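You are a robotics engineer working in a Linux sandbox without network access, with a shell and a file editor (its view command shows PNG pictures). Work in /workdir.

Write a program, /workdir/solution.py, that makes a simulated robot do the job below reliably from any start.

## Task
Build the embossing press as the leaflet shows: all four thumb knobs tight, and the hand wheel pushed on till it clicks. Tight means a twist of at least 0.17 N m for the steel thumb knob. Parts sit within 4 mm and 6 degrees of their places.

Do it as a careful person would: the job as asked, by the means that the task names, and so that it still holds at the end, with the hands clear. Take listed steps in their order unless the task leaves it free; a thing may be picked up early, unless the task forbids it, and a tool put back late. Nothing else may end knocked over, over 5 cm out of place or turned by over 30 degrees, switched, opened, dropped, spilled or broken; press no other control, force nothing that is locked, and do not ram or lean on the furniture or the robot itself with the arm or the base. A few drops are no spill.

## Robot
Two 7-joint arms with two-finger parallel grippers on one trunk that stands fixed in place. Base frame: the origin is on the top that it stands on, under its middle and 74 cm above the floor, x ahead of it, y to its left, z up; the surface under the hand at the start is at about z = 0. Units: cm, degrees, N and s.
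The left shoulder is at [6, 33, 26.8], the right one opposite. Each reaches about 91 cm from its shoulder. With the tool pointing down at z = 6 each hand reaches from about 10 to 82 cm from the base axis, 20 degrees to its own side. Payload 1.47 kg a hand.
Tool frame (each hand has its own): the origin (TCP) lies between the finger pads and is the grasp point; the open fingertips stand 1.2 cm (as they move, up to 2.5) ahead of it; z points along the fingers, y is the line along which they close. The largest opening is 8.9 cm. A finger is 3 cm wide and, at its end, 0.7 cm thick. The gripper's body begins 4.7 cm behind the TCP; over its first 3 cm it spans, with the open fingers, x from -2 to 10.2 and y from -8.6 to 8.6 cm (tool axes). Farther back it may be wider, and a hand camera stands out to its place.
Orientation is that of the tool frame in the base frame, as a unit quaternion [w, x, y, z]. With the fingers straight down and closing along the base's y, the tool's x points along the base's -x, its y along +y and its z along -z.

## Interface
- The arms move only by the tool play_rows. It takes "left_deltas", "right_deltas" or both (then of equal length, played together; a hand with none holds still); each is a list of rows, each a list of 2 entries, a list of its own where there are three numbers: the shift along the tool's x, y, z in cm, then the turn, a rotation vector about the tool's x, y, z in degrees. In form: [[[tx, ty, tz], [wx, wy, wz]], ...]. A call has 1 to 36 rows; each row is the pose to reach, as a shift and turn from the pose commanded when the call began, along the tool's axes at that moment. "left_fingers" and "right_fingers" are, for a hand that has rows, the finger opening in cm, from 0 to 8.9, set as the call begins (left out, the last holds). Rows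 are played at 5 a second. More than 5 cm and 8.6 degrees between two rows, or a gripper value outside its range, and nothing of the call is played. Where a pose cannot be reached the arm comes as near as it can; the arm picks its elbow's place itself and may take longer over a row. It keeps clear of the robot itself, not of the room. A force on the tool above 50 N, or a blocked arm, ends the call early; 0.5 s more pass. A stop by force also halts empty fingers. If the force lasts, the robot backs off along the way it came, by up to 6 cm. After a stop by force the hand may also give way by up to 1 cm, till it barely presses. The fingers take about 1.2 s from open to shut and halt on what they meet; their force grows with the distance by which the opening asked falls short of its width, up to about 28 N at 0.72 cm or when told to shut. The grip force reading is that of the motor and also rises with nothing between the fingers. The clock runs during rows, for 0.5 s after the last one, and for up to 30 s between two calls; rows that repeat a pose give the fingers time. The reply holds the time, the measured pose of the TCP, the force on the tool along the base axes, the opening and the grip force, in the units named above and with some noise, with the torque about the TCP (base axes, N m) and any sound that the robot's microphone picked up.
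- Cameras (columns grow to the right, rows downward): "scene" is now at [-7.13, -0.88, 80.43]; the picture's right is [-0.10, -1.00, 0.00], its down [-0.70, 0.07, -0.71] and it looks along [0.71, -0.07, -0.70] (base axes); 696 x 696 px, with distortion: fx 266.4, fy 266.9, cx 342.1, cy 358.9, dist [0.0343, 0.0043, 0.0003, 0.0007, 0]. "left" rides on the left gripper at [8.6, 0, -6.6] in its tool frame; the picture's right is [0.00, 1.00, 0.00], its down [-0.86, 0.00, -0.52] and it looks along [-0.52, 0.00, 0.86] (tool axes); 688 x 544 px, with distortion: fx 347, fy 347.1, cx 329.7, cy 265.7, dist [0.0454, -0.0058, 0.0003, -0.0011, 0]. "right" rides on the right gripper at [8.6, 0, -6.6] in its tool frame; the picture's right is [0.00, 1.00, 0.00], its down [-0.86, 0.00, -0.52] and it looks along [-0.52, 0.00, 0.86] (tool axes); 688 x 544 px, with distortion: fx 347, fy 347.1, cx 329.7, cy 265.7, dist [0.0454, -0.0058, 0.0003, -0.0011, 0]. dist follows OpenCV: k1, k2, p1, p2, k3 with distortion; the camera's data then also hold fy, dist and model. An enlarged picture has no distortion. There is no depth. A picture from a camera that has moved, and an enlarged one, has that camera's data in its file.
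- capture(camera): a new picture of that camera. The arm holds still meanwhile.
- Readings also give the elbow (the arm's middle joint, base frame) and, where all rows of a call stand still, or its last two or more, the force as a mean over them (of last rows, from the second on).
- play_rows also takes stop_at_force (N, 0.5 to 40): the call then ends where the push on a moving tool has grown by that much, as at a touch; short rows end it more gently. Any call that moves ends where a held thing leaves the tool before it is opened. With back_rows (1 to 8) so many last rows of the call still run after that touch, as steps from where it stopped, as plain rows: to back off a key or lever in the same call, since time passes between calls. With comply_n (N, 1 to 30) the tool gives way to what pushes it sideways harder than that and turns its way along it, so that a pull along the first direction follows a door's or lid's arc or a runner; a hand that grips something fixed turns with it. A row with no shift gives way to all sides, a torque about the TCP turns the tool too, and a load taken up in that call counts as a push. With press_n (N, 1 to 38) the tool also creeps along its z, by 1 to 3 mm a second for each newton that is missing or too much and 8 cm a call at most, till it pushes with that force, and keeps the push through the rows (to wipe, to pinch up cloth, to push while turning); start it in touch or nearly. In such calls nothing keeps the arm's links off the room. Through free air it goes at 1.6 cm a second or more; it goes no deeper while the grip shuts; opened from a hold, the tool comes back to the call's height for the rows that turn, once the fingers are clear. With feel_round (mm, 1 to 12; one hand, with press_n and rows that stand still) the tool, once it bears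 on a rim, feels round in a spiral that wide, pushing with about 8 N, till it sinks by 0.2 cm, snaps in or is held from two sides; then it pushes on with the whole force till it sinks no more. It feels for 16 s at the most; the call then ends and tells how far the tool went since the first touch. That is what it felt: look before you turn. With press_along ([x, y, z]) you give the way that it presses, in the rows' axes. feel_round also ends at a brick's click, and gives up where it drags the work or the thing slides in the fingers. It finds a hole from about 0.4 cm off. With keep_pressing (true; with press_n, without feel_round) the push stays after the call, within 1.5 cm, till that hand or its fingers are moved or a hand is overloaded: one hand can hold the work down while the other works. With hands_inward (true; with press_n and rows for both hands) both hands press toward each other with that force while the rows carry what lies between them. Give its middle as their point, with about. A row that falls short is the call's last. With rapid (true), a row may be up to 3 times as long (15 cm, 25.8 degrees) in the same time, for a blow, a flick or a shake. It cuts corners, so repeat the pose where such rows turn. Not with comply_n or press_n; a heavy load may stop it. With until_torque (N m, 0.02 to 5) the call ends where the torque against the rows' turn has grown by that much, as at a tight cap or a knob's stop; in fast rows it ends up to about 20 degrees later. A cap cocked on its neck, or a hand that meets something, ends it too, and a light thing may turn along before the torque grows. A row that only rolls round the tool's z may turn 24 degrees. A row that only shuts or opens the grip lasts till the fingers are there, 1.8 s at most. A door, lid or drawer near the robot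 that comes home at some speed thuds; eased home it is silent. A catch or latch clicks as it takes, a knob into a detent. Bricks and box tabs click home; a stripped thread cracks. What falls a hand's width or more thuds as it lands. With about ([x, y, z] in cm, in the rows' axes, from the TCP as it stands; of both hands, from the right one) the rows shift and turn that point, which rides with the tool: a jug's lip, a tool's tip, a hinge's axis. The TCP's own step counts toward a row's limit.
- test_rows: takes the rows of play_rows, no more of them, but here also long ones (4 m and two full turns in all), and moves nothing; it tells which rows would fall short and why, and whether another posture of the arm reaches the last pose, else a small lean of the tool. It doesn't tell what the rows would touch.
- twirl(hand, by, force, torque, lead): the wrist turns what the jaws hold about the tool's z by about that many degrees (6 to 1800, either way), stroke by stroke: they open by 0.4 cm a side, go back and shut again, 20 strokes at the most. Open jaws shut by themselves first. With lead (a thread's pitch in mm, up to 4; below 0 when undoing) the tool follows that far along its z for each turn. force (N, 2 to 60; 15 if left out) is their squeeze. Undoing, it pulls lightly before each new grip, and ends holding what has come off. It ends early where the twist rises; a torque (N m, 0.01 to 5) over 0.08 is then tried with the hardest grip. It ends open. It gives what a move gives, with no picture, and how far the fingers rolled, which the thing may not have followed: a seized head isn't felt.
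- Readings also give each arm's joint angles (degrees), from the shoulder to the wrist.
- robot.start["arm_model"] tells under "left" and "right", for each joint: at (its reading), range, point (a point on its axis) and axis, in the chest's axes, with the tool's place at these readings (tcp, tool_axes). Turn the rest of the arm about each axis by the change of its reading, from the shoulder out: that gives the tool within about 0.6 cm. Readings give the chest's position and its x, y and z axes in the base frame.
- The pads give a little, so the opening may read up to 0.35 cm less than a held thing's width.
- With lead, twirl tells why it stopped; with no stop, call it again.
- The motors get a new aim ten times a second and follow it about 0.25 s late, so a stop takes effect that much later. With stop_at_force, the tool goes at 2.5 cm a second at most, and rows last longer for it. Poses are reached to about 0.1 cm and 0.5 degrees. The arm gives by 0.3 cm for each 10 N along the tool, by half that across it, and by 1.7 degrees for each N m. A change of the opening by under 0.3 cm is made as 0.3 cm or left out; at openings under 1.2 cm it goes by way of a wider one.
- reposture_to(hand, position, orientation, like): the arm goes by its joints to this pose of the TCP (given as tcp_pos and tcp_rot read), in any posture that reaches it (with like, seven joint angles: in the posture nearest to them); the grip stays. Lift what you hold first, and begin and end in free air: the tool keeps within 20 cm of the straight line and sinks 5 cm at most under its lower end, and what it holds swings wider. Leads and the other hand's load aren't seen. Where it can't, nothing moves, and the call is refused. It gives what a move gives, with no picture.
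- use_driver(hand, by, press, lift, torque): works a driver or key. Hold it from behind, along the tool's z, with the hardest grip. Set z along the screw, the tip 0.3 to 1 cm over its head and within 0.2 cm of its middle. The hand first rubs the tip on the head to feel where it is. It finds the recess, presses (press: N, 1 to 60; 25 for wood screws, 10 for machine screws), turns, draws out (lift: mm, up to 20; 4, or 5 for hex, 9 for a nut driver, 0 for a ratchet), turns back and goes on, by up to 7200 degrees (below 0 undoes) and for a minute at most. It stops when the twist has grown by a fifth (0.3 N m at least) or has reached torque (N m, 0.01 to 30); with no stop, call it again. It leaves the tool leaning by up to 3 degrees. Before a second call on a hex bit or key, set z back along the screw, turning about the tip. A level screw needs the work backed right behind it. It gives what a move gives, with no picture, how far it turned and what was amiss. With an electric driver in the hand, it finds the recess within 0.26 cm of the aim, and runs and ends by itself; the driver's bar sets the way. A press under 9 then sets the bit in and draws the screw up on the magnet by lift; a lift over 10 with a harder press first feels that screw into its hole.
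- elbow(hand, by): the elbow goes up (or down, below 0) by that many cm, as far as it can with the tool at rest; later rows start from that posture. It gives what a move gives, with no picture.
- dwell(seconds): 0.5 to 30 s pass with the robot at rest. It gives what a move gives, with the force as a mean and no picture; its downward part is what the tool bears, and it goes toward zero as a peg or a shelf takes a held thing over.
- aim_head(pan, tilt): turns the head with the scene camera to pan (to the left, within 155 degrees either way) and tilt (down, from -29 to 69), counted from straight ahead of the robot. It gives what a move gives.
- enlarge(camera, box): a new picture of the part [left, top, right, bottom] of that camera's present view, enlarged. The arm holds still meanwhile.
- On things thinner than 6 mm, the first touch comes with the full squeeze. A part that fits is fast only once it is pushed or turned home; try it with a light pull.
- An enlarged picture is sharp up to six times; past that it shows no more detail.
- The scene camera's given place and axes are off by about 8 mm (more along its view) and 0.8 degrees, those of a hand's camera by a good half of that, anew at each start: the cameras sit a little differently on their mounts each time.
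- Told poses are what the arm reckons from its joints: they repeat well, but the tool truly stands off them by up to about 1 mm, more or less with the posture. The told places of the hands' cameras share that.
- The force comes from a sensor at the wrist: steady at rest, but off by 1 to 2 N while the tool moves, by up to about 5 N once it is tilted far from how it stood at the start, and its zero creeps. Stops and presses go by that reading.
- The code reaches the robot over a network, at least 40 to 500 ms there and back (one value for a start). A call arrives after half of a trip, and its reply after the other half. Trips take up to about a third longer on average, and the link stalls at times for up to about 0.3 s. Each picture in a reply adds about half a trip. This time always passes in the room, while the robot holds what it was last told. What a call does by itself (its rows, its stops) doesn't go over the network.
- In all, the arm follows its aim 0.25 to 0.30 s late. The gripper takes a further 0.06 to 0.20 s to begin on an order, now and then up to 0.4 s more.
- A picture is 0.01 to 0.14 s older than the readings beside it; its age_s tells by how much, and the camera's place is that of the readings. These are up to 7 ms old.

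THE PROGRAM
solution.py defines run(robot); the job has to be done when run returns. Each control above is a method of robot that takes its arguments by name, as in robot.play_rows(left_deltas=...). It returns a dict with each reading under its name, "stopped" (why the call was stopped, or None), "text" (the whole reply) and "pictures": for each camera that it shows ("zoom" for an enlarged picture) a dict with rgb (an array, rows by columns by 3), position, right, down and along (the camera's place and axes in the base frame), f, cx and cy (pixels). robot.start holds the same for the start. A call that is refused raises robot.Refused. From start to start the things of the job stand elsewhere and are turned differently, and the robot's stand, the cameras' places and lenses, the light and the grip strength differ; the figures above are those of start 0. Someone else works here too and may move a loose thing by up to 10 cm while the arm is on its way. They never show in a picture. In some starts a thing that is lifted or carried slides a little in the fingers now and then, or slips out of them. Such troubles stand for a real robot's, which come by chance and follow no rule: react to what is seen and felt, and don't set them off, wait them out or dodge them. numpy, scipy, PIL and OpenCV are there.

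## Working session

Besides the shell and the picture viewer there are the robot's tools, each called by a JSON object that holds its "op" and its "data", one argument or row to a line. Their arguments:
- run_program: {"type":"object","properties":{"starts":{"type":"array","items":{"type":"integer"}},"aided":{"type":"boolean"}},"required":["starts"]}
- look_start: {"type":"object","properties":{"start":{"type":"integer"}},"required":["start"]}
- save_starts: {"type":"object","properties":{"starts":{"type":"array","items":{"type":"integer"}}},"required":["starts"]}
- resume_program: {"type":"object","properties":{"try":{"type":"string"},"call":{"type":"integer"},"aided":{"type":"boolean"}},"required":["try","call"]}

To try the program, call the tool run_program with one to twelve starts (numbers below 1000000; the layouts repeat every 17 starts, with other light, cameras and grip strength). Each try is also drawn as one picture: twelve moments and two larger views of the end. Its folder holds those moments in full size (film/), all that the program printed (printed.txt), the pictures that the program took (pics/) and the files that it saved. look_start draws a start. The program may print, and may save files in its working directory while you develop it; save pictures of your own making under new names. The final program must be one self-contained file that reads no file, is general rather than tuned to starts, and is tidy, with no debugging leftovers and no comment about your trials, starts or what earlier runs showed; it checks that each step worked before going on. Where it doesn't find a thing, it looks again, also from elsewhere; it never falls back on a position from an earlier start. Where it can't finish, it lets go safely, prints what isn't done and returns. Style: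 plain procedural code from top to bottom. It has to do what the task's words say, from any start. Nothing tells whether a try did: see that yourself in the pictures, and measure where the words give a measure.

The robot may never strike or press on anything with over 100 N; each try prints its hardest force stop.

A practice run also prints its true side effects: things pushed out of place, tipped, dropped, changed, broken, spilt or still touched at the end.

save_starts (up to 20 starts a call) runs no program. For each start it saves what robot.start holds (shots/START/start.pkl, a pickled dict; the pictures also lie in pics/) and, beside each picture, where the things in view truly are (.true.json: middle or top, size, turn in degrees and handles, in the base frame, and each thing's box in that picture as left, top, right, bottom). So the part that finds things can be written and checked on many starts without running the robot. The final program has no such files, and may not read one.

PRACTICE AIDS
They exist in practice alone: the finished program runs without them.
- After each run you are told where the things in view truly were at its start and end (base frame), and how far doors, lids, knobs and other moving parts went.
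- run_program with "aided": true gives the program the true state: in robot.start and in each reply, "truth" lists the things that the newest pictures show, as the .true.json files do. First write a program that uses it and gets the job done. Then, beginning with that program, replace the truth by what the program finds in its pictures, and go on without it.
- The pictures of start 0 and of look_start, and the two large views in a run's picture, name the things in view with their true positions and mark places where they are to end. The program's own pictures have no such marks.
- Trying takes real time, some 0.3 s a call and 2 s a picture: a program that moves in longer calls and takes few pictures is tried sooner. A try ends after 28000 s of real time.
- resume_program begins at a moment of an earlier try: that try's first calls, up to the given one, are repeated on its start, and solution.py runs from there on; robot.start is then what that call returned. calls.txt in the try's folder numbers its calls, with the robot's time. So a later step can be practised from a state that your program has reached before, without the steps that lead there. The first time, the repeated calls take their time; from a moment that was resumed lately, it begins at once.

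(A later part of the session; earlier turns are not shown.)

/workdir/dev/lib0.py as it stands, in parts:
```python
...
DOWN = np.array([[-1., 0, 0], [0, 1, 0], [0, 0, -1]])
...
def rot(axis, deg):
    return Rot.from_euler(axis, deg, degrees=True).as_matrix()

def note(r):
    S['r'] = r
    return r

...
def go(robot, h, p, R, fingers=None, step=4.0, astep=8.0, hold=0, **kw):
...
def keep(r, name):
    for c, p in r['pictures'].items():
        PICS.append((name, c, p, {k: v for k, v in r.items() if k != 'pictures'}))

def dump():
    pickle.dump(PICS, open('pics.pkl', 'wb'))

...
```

View /workdir/v/a.png

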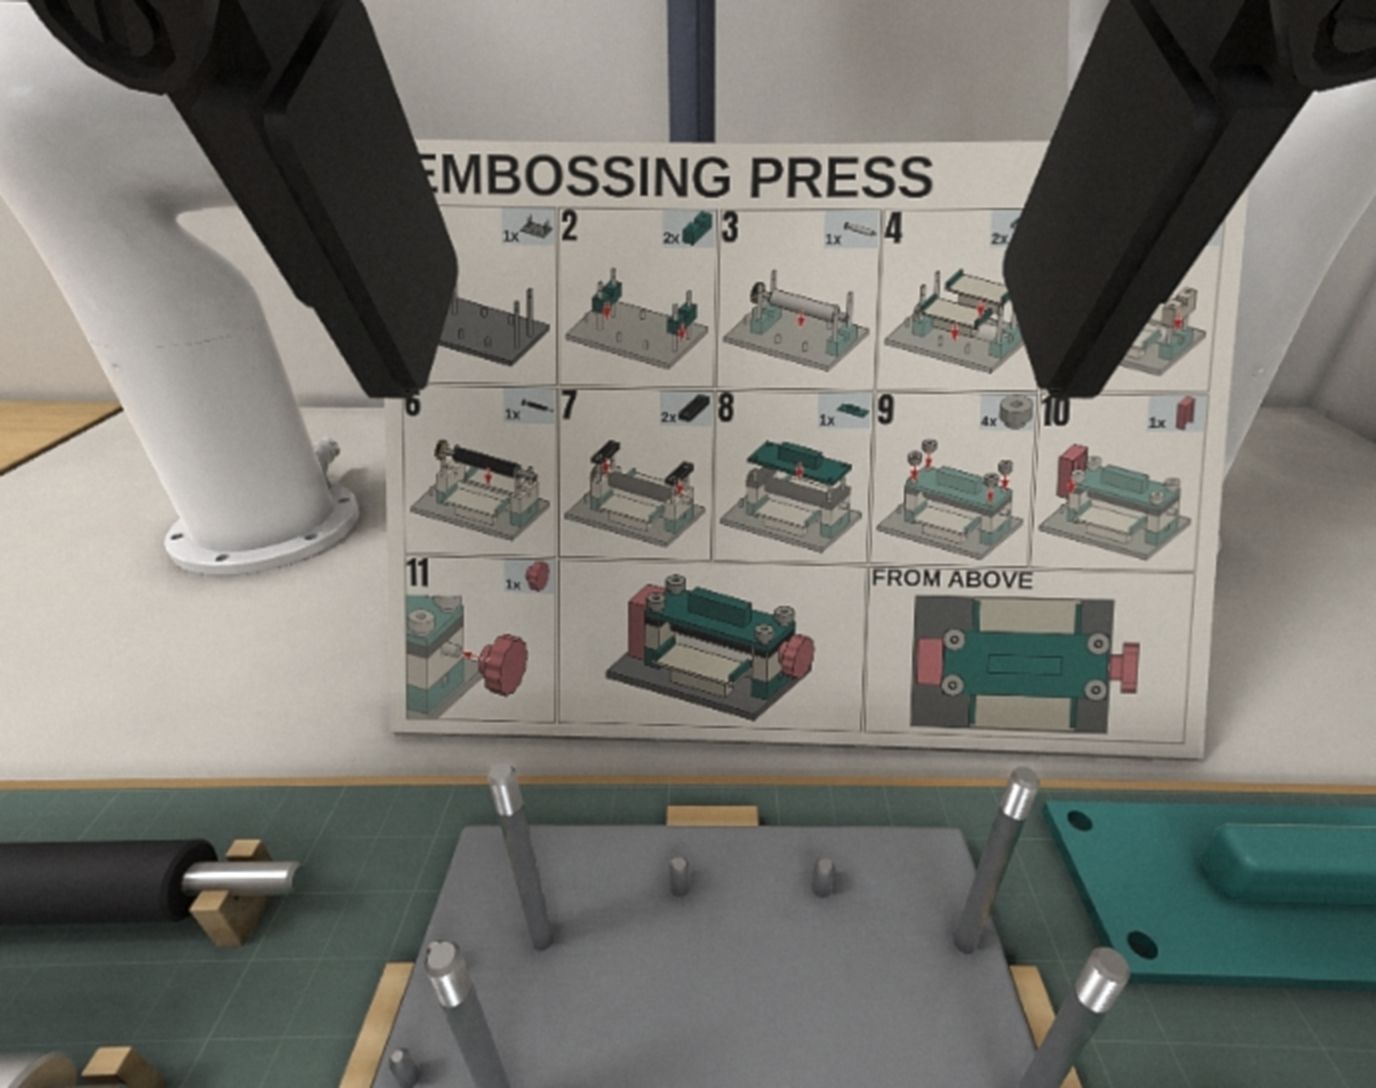

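```bash
cd /workdir/dev; cat >> lib0.py <<'EOF'

CAM = np.array([8.6, 0, -6.6])
def campose(c, R):
    return np.array(c, float) - R @ CAM

def proj(p, X):
    d = np.asarray(X, float) - p['position']
    x, y = d @ p['right'] / (d @ p['along']), d @ p['down'] / (d @ p['along'])
    if 'dist' in p:
        k1, k2, p1, p2, k3 = p['dist']; r2 = x * x + y * y
        g = 1 + k1 * r2 + k2 * r2 * r2
        x, y = x * g + 2 * p1 * x * y + p2 * (r2 + 2 * x * x), y * g + p1 * (r2 + 2 * y * y) + 2 * p2 * x * y
    return np.array([p['cx'] + p['f'] * x, p['cy'] + p.get('fy', p['f']) * y])

def zoom_at(robot, h, p, X, half, name):
    u = proj(p, X); d = np.linalg.norm(np.asarray(X) - p['position'])
    w = half / d * p['f']
    b = [int(max(0, u[0] - w)), int(max(0, u[1] - w * .79)), int(min(688, u[0] + w)), int(min(544, u[1] + w * .79))]
    try:
        keep(robot.enlarge(camera=h, box=b), name)
    except robot.Refused as e:
        print(name, e)

def snap(robot, h, name):
    r = robot.capture(camera=h); keep(r, name)
    return r['pictures'][h]
EOF
cat > e2.py <<'EOF'

def run(robot):
    note(robot.start)
    go(robot, 'right', [40, -40, 35], DOWN)
    go(robot, 'left', [45, 10, 35], DOWN)
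    for a in (90, 180):
        r = go(robot, 'left', [45, 10, 35], rot('z', a) @ DOWN)
    R = rot('y', 47) @ rot('z', 180) @ DOWN
    r = go(robot, 'left', campose([52.7, 2, 29.4], R), R, hold=2)
    p = snap(robot, 'left', 'leaf')
    for j in range(3):
        for i in range(3):
            keep(robot.enlarge(camera='left', box=[60 + i * 145, 10 + j * 100, 60 + i * 145 + 175, 10 + j * 100 + 138]), 'leafz%d%d' % (j, i))
    # parts from the far side
    R = rot('z', 180) @ DOWN
    for y, name in ((30, 'A'), (18, 'B'), (2, 'C')):
        go(robot, 'left', campose([64, y, 30], R), R, hold=2)
        p = snap(robot, 'left', 'far' + name)
        if name == 'A':
            zoom_at(robot, 'left', p, [55, 38.5, 3], 5, 'far_wheel')
            zoom_at(robot, 'left', p, [55, 29.5, 3], 6, 'far_blocks')
            zoom_at(robot, 'left', p, [45.5, 29.7, 3], 5, 'far_knob')
        if name == 'B':
            zoom_at(robot, 'left', p, [55, 23.5, 3], 6, 'far_blocks2')
            zoom_at(robot, 'left', p, [57, 9.5, 4], 8, 'far_table')
            zoom_at(robot, 'left', p, [36, 25.5, 3], 11, 'far_bridge')
        if name == 'C':
            zoom_at(robot, 'left', p, [41, 2, 4], 14, 'far_base')
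    go(robot, 'left', [45, 20, 30], rot('z', 90) @ DOWN)
    R = rot('z', 90) @ DOWN
    go(robot, 'left', campose([55, 20, 22], R), R, hold=2)
    p = snap(robot, 'left', 'side')
    zoom_at(robot, 'left', p, [55, 38.5, 3], 5, 'side_wheel')
    zoom_at(robot, 'left', p, [55, 26.5, 3], 6, 'side_blocks')
    R = rot('x', 35) @ rot('z', 90) @ DOWN
    go(robot, 'left', campose([55, 8, 20], R), R, hold=2)
    p = snap(robot, 'left', 'side2')
    zoom_at(robot, 'left', p, [55, 38.5, 3], 5, 'side2_wheel')
    zoom_at(robot, 'left', p, [55, 23.5, 3], 6, 'side2_blocks')
    go(robot, 'left', [45, 35, 30], DOWN)
    go(robot, 'left', campose([36, 30, 22], DOWN), DOWN, hold=2)
    p = snap(robot, 'left', 'near')
    zoom_at(robot, 'left', p, [55, 38.5, 3], 5, 'near_wheel')
    zoom_at(robot, 'left', p, [55, 23.5, 3], 6, 'near_blocks')
    zoom_at(robot, 'left', p, [45.5, 29.7, 3], 4, 'near_knob')
    go(robot, 'left', [40, 45, 35], DOWN)
    # right side
    for y, name in ((-30, 'A'), (-18, 'B'), (2, 'C')):
        go(robot, 'right', campose([33, y, 28], DOWN), DOWN, hold=2)
        p = snap(robot, 'right', 'rnear' + name)
        if name == 'A':
            zoom_at(robot, 'right', p, [55, -34.5, 5], 6, 'rnear_guard')
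            zoom_at(robot, 'right', p, [40.5, -32, 4], 7, 'rnear_gears')
        if name == 'B':
            zoom_at(robot, 'right', p, [40.5, -17, 4], 7, 'rnear_ends')
            zoom_at(robot, 'right', p, [57, -5.5, 4], 8, 'rnear_table')
        if name == 'C':
            zoom_at(robot, 'right', p, [41, 2, 4], 14, 'rnear_base')
            zoom_at(robot, 'right', p, [41, -6, 4], 7, 'rnear_baseR')
            zoom_at(robot, 'right', p, [41, 9, 4], 7, 'rnear_baseL')
    go(robot, 'right', [45, -20, 30], DOWN)
    for a in (90, 180, 270):
        R = rot('z', a) @ DOWN
        go(robot, 'right', [45, -20, 30], R)
        c = {90: [45, -50, 24], 180: [64, -28, 28], 270: [55, -18, 24]}[a]
        r = go(robot, 'right', campose(c, R), R, hold=2)
        print(a, r['right_joint angles'])
        p = snap(robot, 'right', 'r%d' % a)
        zoom_at(robot, 'right', p, [55, -34.5, 5], 6, 'r%d_guard' % a)
        zoom_at(robot, 'right', p, [40.5, -33, 4], 7, 'r%d_gears' % a)
        go(robot, 'right', [45, -20, 30], R)
    dump()
EOF
cat lib0.py e2.py > ../solution.py
```

```text
(no output)
```

{"op": "run_program", "data": {
  "starts": [0]
}}

```text
start 0: the program ran to its end; ended at 66 s after 76 calls; force stops 0; side effects: none; picture: runs/005_start0/film.png
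truly, at the start (base frame, cm): lower bearing block middle [55.0, -16.5, 2.8], turned 90.0 degrees; tall bearing block middle [55.0, -22.5, 3.2], turned 90.0 degrees; pressure block middle [55.0, -28.5, 2.1], turned 90.0 degrees; feed table middle [57.0, -5.5, 3.7], turned 90.0 degrees; lower bearing block middle [55.0, 20.5, 2.8], turned 90.0 degrees; tall bearing block middle [55.0, 26.5, 3.2], turned 90.0 degrees; pressure block middle [55.0, 32.5, 2.1], turned 90.0 degrees; feed table middle [57.0, 9.5, 3.7], turned 90.0 degrees; steel roller middle [44.1, -25.2, 3.9], turned 180.0 degrees; rubber roller middle [37.1, -24.4, 3.9], turned 180.0 degrees; press bridge middle [36.0, 25.5, 3.2], turned 90.0 degrees; gear guard middle [55.0, -34.5, 5.5], turned 90.0 degrees; steel thumb knob middle [45.5, 18.5, 2.4], turned 90.0 degrees; steel thumb knob middle [45.5, 24.1, 2.4], turned 90.0 degrees; steel thumb knob middle [45.5, 29.7, 2.4], turned 90.0 degrees; steel thumb knob middle [45.5, 35.3, 2.4], turned 90.0 degrees
truly, at the end (base frame, cm): lower bearing block middle [55.0, -16.5, 2.8], turned 90.0 degrees; tall bearing block middle [55.0, -22.5, 3.2], turned 90.0 degrees; pressure block middle [55.0, -28.5, 2.1], turned 90.0 degrees; feed table middle [57.0, -5.5, 3.7], turned 90.0 degrees; lower bearing block middle [55.0, 20.5, 2.8], turned 90.0 degrees; tall bearing block middle [55.0, 26.5, 3.2], turned 90.0 degrees; pressure block middle [55.0, 32.5, 2.1], turned 90.0 degrees; feed table middle [57.0, 9.5, 3.7], turned 90.0 degrees; steel roller middle [44.1, -25.2, 3.9], turned 180.0 degrees; rubber roller middle [37.1, -24.4, 3.9], turned 180.0 degrees; press bridge middle [36.0, 25.5, 3.2], turned 90.0 degrees; gear guard middle [55.0, -34.5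, 5.5], turned 90.0 degrees; steel thumb knob middle [45.5, 18.5, 2.4], turned 90.0 degrees; steel thumb knob middle [45.5, 24.1, 2.4], turned 90.0 degrees; steel thumb knob middle [45.5, 29.7, 2.4], turned 90.0 degrees; steel thumb knob middle [45.5, 35.3, 2.4], turned 90.0 degrees
STOP stopped in row 5 (left hand): the arm was blocked (forearm on something outside); the commanded pose is now the measured one
90 [160.7, -105.6, -26.2, 108.9, -85.8, 155.1, -175.2]
180 [160.7, -105.6, -26.2, 108.9, -85.8, 155.1, -175.2]
270 [128.9, -99.6, -60.6, 109.5, -89.7, 120.9, -34.1]
```

```bash
cd /workdir; cat > dev/show.py <<'EOF'
import pickle,sys
from PIL import Image, ImageDraw
def sheet(run,names,out,cols=3,flip=False,sz=(688,544)):
    P=pickle.load(open(f'/workdir/runs/{run}/pics.pkl','rb'))
    ims=[]
    for n in names:
        for p in P:
            if p[0]==n:
                a=p[2]['rgb']
                im=Image.fromarray(a[::-1,::-1] if flip else a); im.thumbnail(sz) if max(im.size)>max(sz) else None
                ImageDraw.Draw(im).text((3,3),n,fill=(255,255,0)); ims.append(im)
    rows=(len(ims)+cols-1)//cols
    W=Image.new('RGB',(cols*sz[0],rows*sz[1]))
    for i,im in enumerate(ims): W.paste(im,((i%cols)*sz[0],(i//cols)*sz[1]))
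    W.save(out)
if __name__=='__main__':
    sheet(sys.argv[1],sys.argv[5:],sys.argv[2],int(sys.argv[3]),sys.argv[4]=='1')
EOF
python3 dev/show.py 005_start0 v/a.png 3 1 leafz22 leafz21 leafz20 leafz12 leafz11 leafz10 leafz02 leafz01 leafz00; cat runs/005_start0/calls.txt | grep -n -i -B3 -A3 stop; python3 -c "
import pickle
P=pickle.load(open('/workdir/runs/005_start0/pics.pkl','rb'))
for p in P:
    if p[1]!='zoom': print(p[0],p[2]['position'],p[3][p[1]+'_joint angles'],p[3][p[1]+'_elbow'])
"
```

```text
Traceback (most recent call last):
  File "<string>", line 5, in <module>
    if p[1]!='zoom': print(p[0],p[2]['position'],p[3][p[1]+'_joint angles'],p[3][p[1]+'_elbow'])
                                                 ~~~~^^^^^^^^^^^^^^^^^^^^^^
KeyError: 'left_joint angles'
```

View /workdir/v/a.png

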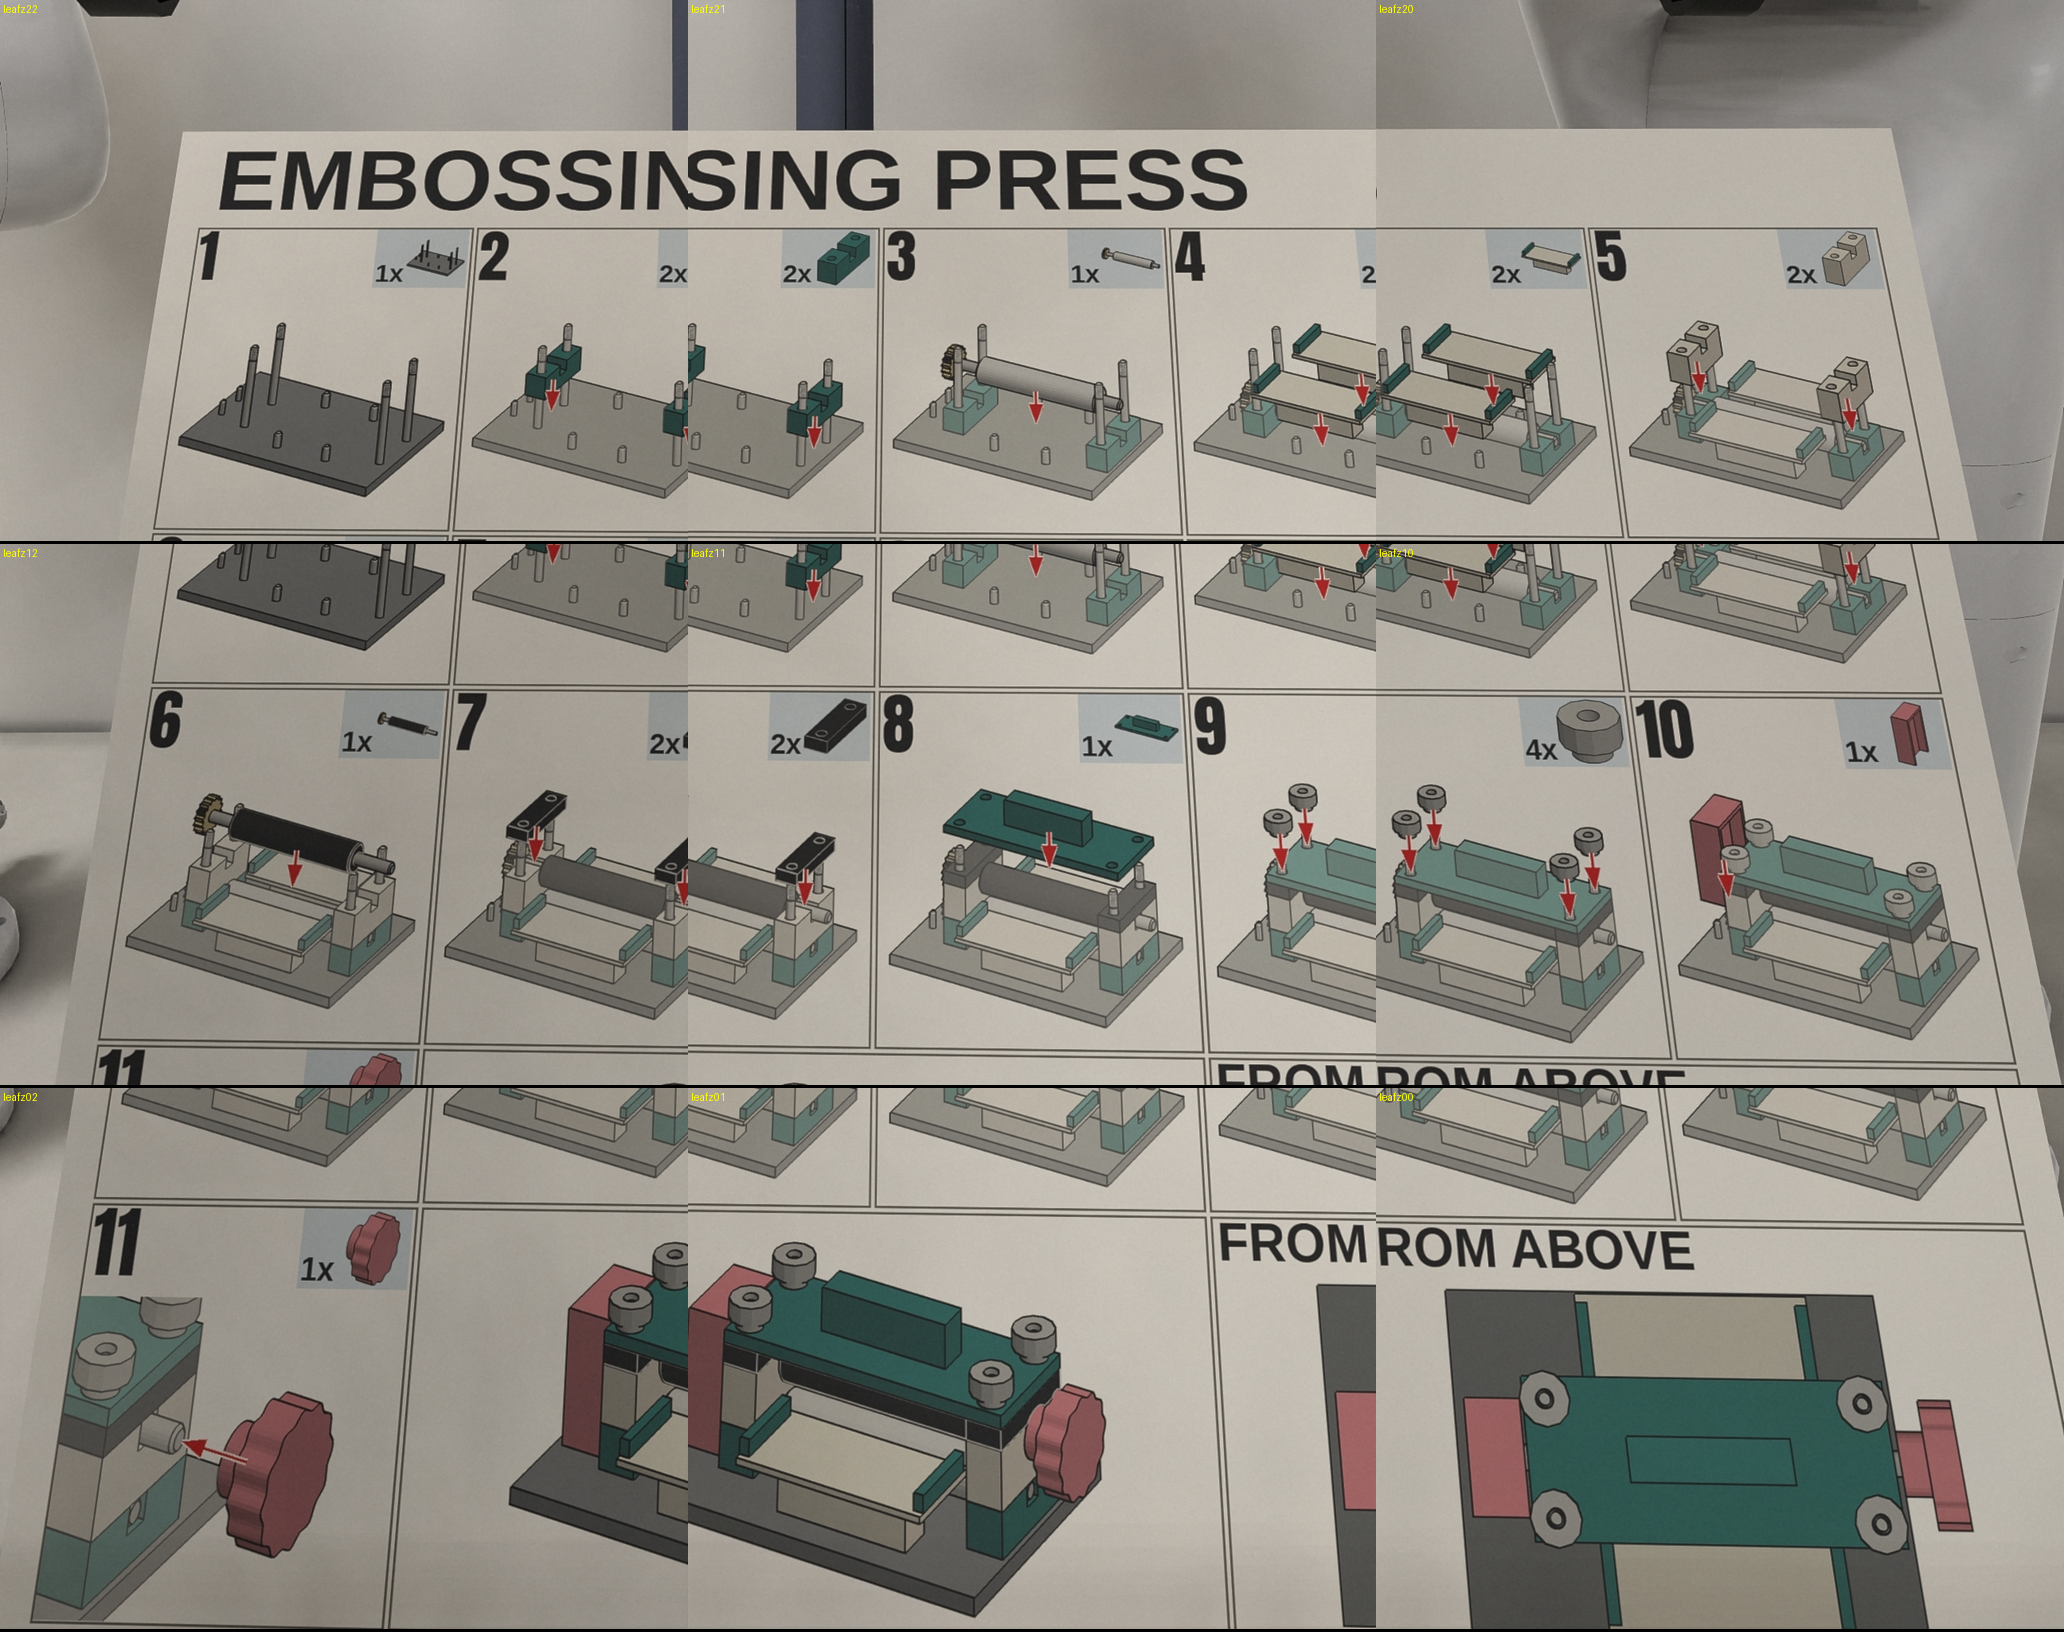

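```bash
cd /workdir; python3 dev/show.py 005_start0 v/a.png 3 1 far_wheel far_blocks far_knob far_blocks2 far_table far_bridge far_base side_wheel side_blocks; python3 dev/show.py 005_start0 v/b.png 3 1 side2_wheel side2_blocks near_wheel near_blocks near_knob rnear_guard rnear_gears rnear_ends rnear_table; python3 dev/show.py 005_start0 v/c.png 3 1 rnear_base rnear_baseR rnear_baseL r90_guard r90_gears r180_guard r180_gears r270_guard r270_gears; cat runs/005_start0/calls.txt | tr '\n' ';' | cut -c1-1500
```

```text
1 2.3 s play_rows;2 3.9 s play_rows;3 6.9 s play_rows;4 10.0 s play_rows;5 12.2 s play_rows;6 12.3 s capture;7 12.5 s enlarge;8 12.7 s enlarge;9 12.8 s enlarge;10 13.0 s enlarge;11 13.2 s enlarge;12 13.3 s enlarge;13 13.5 s enlarge;14 13.7 s enlarge;15 13.9 s enlarge;16 16.6 s play_rows;17 16.7 s capture;18 16.8 s enlarge;19 17.0 s enlarge;20 17.2 s enlarge;21 19.1 s play_rows;22 19.2 s capture;23 19.4 s enlarge;24 19.6 s enlarge;25 19.7 s enlarge;26 21.6 s play_rows;27 21.7 s capture;28 21.9 s enlarge;29 25.0 s play_rows;30 27.1 s play_rows;31 27.2 s capture;32 27.3 s enlarge;33 27.5 s enlarge;34 29.6 s play_rows;35 29.7 s capture;36 29.9 s enlarge;37 30.0 s enlarge;38 33.1 s play_rows;39 35.0 s play_rows;40 35.1 s capture;41 35.3 s enlarge;42 35.4 s enlarge;43 35.6 s enlarge;44 38.2 s play_rows;45 40.3 s play_rows;46 40.4 s capture;47 40.6 s enlarge;48 40.7 s enlarge;49 42.4 s play_rows;50 42.5 s capture;51 42.7 s enlarge;52 42.9 s enlarge;53 45.0 s play_rows;54 45.1 s capture;55 45.2 s enlarge;56 45.4 s enlarge;57 45.6 s enlarge;58 47.5 s play_rows;59 51.1 s play_rows;60 52.8 s play_rows;61 52.9 s capture;62 53.0 s enlarge;63 53.2 s enlarge;64 54.1 s play_rows;65 55.0 s play_rows;66 55.8 s play_rows;67 55.9 s capture;68 56.1 s enlarge;69 56.3 s enlarge;70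 57.2 s play_rows;71 62.0 s play_rows;72 64.1 s play_rows;73 64.2 s capture;74 64.3 s enlarge;75 64.5 s enlarge;76 66.2 s play_rows;
```

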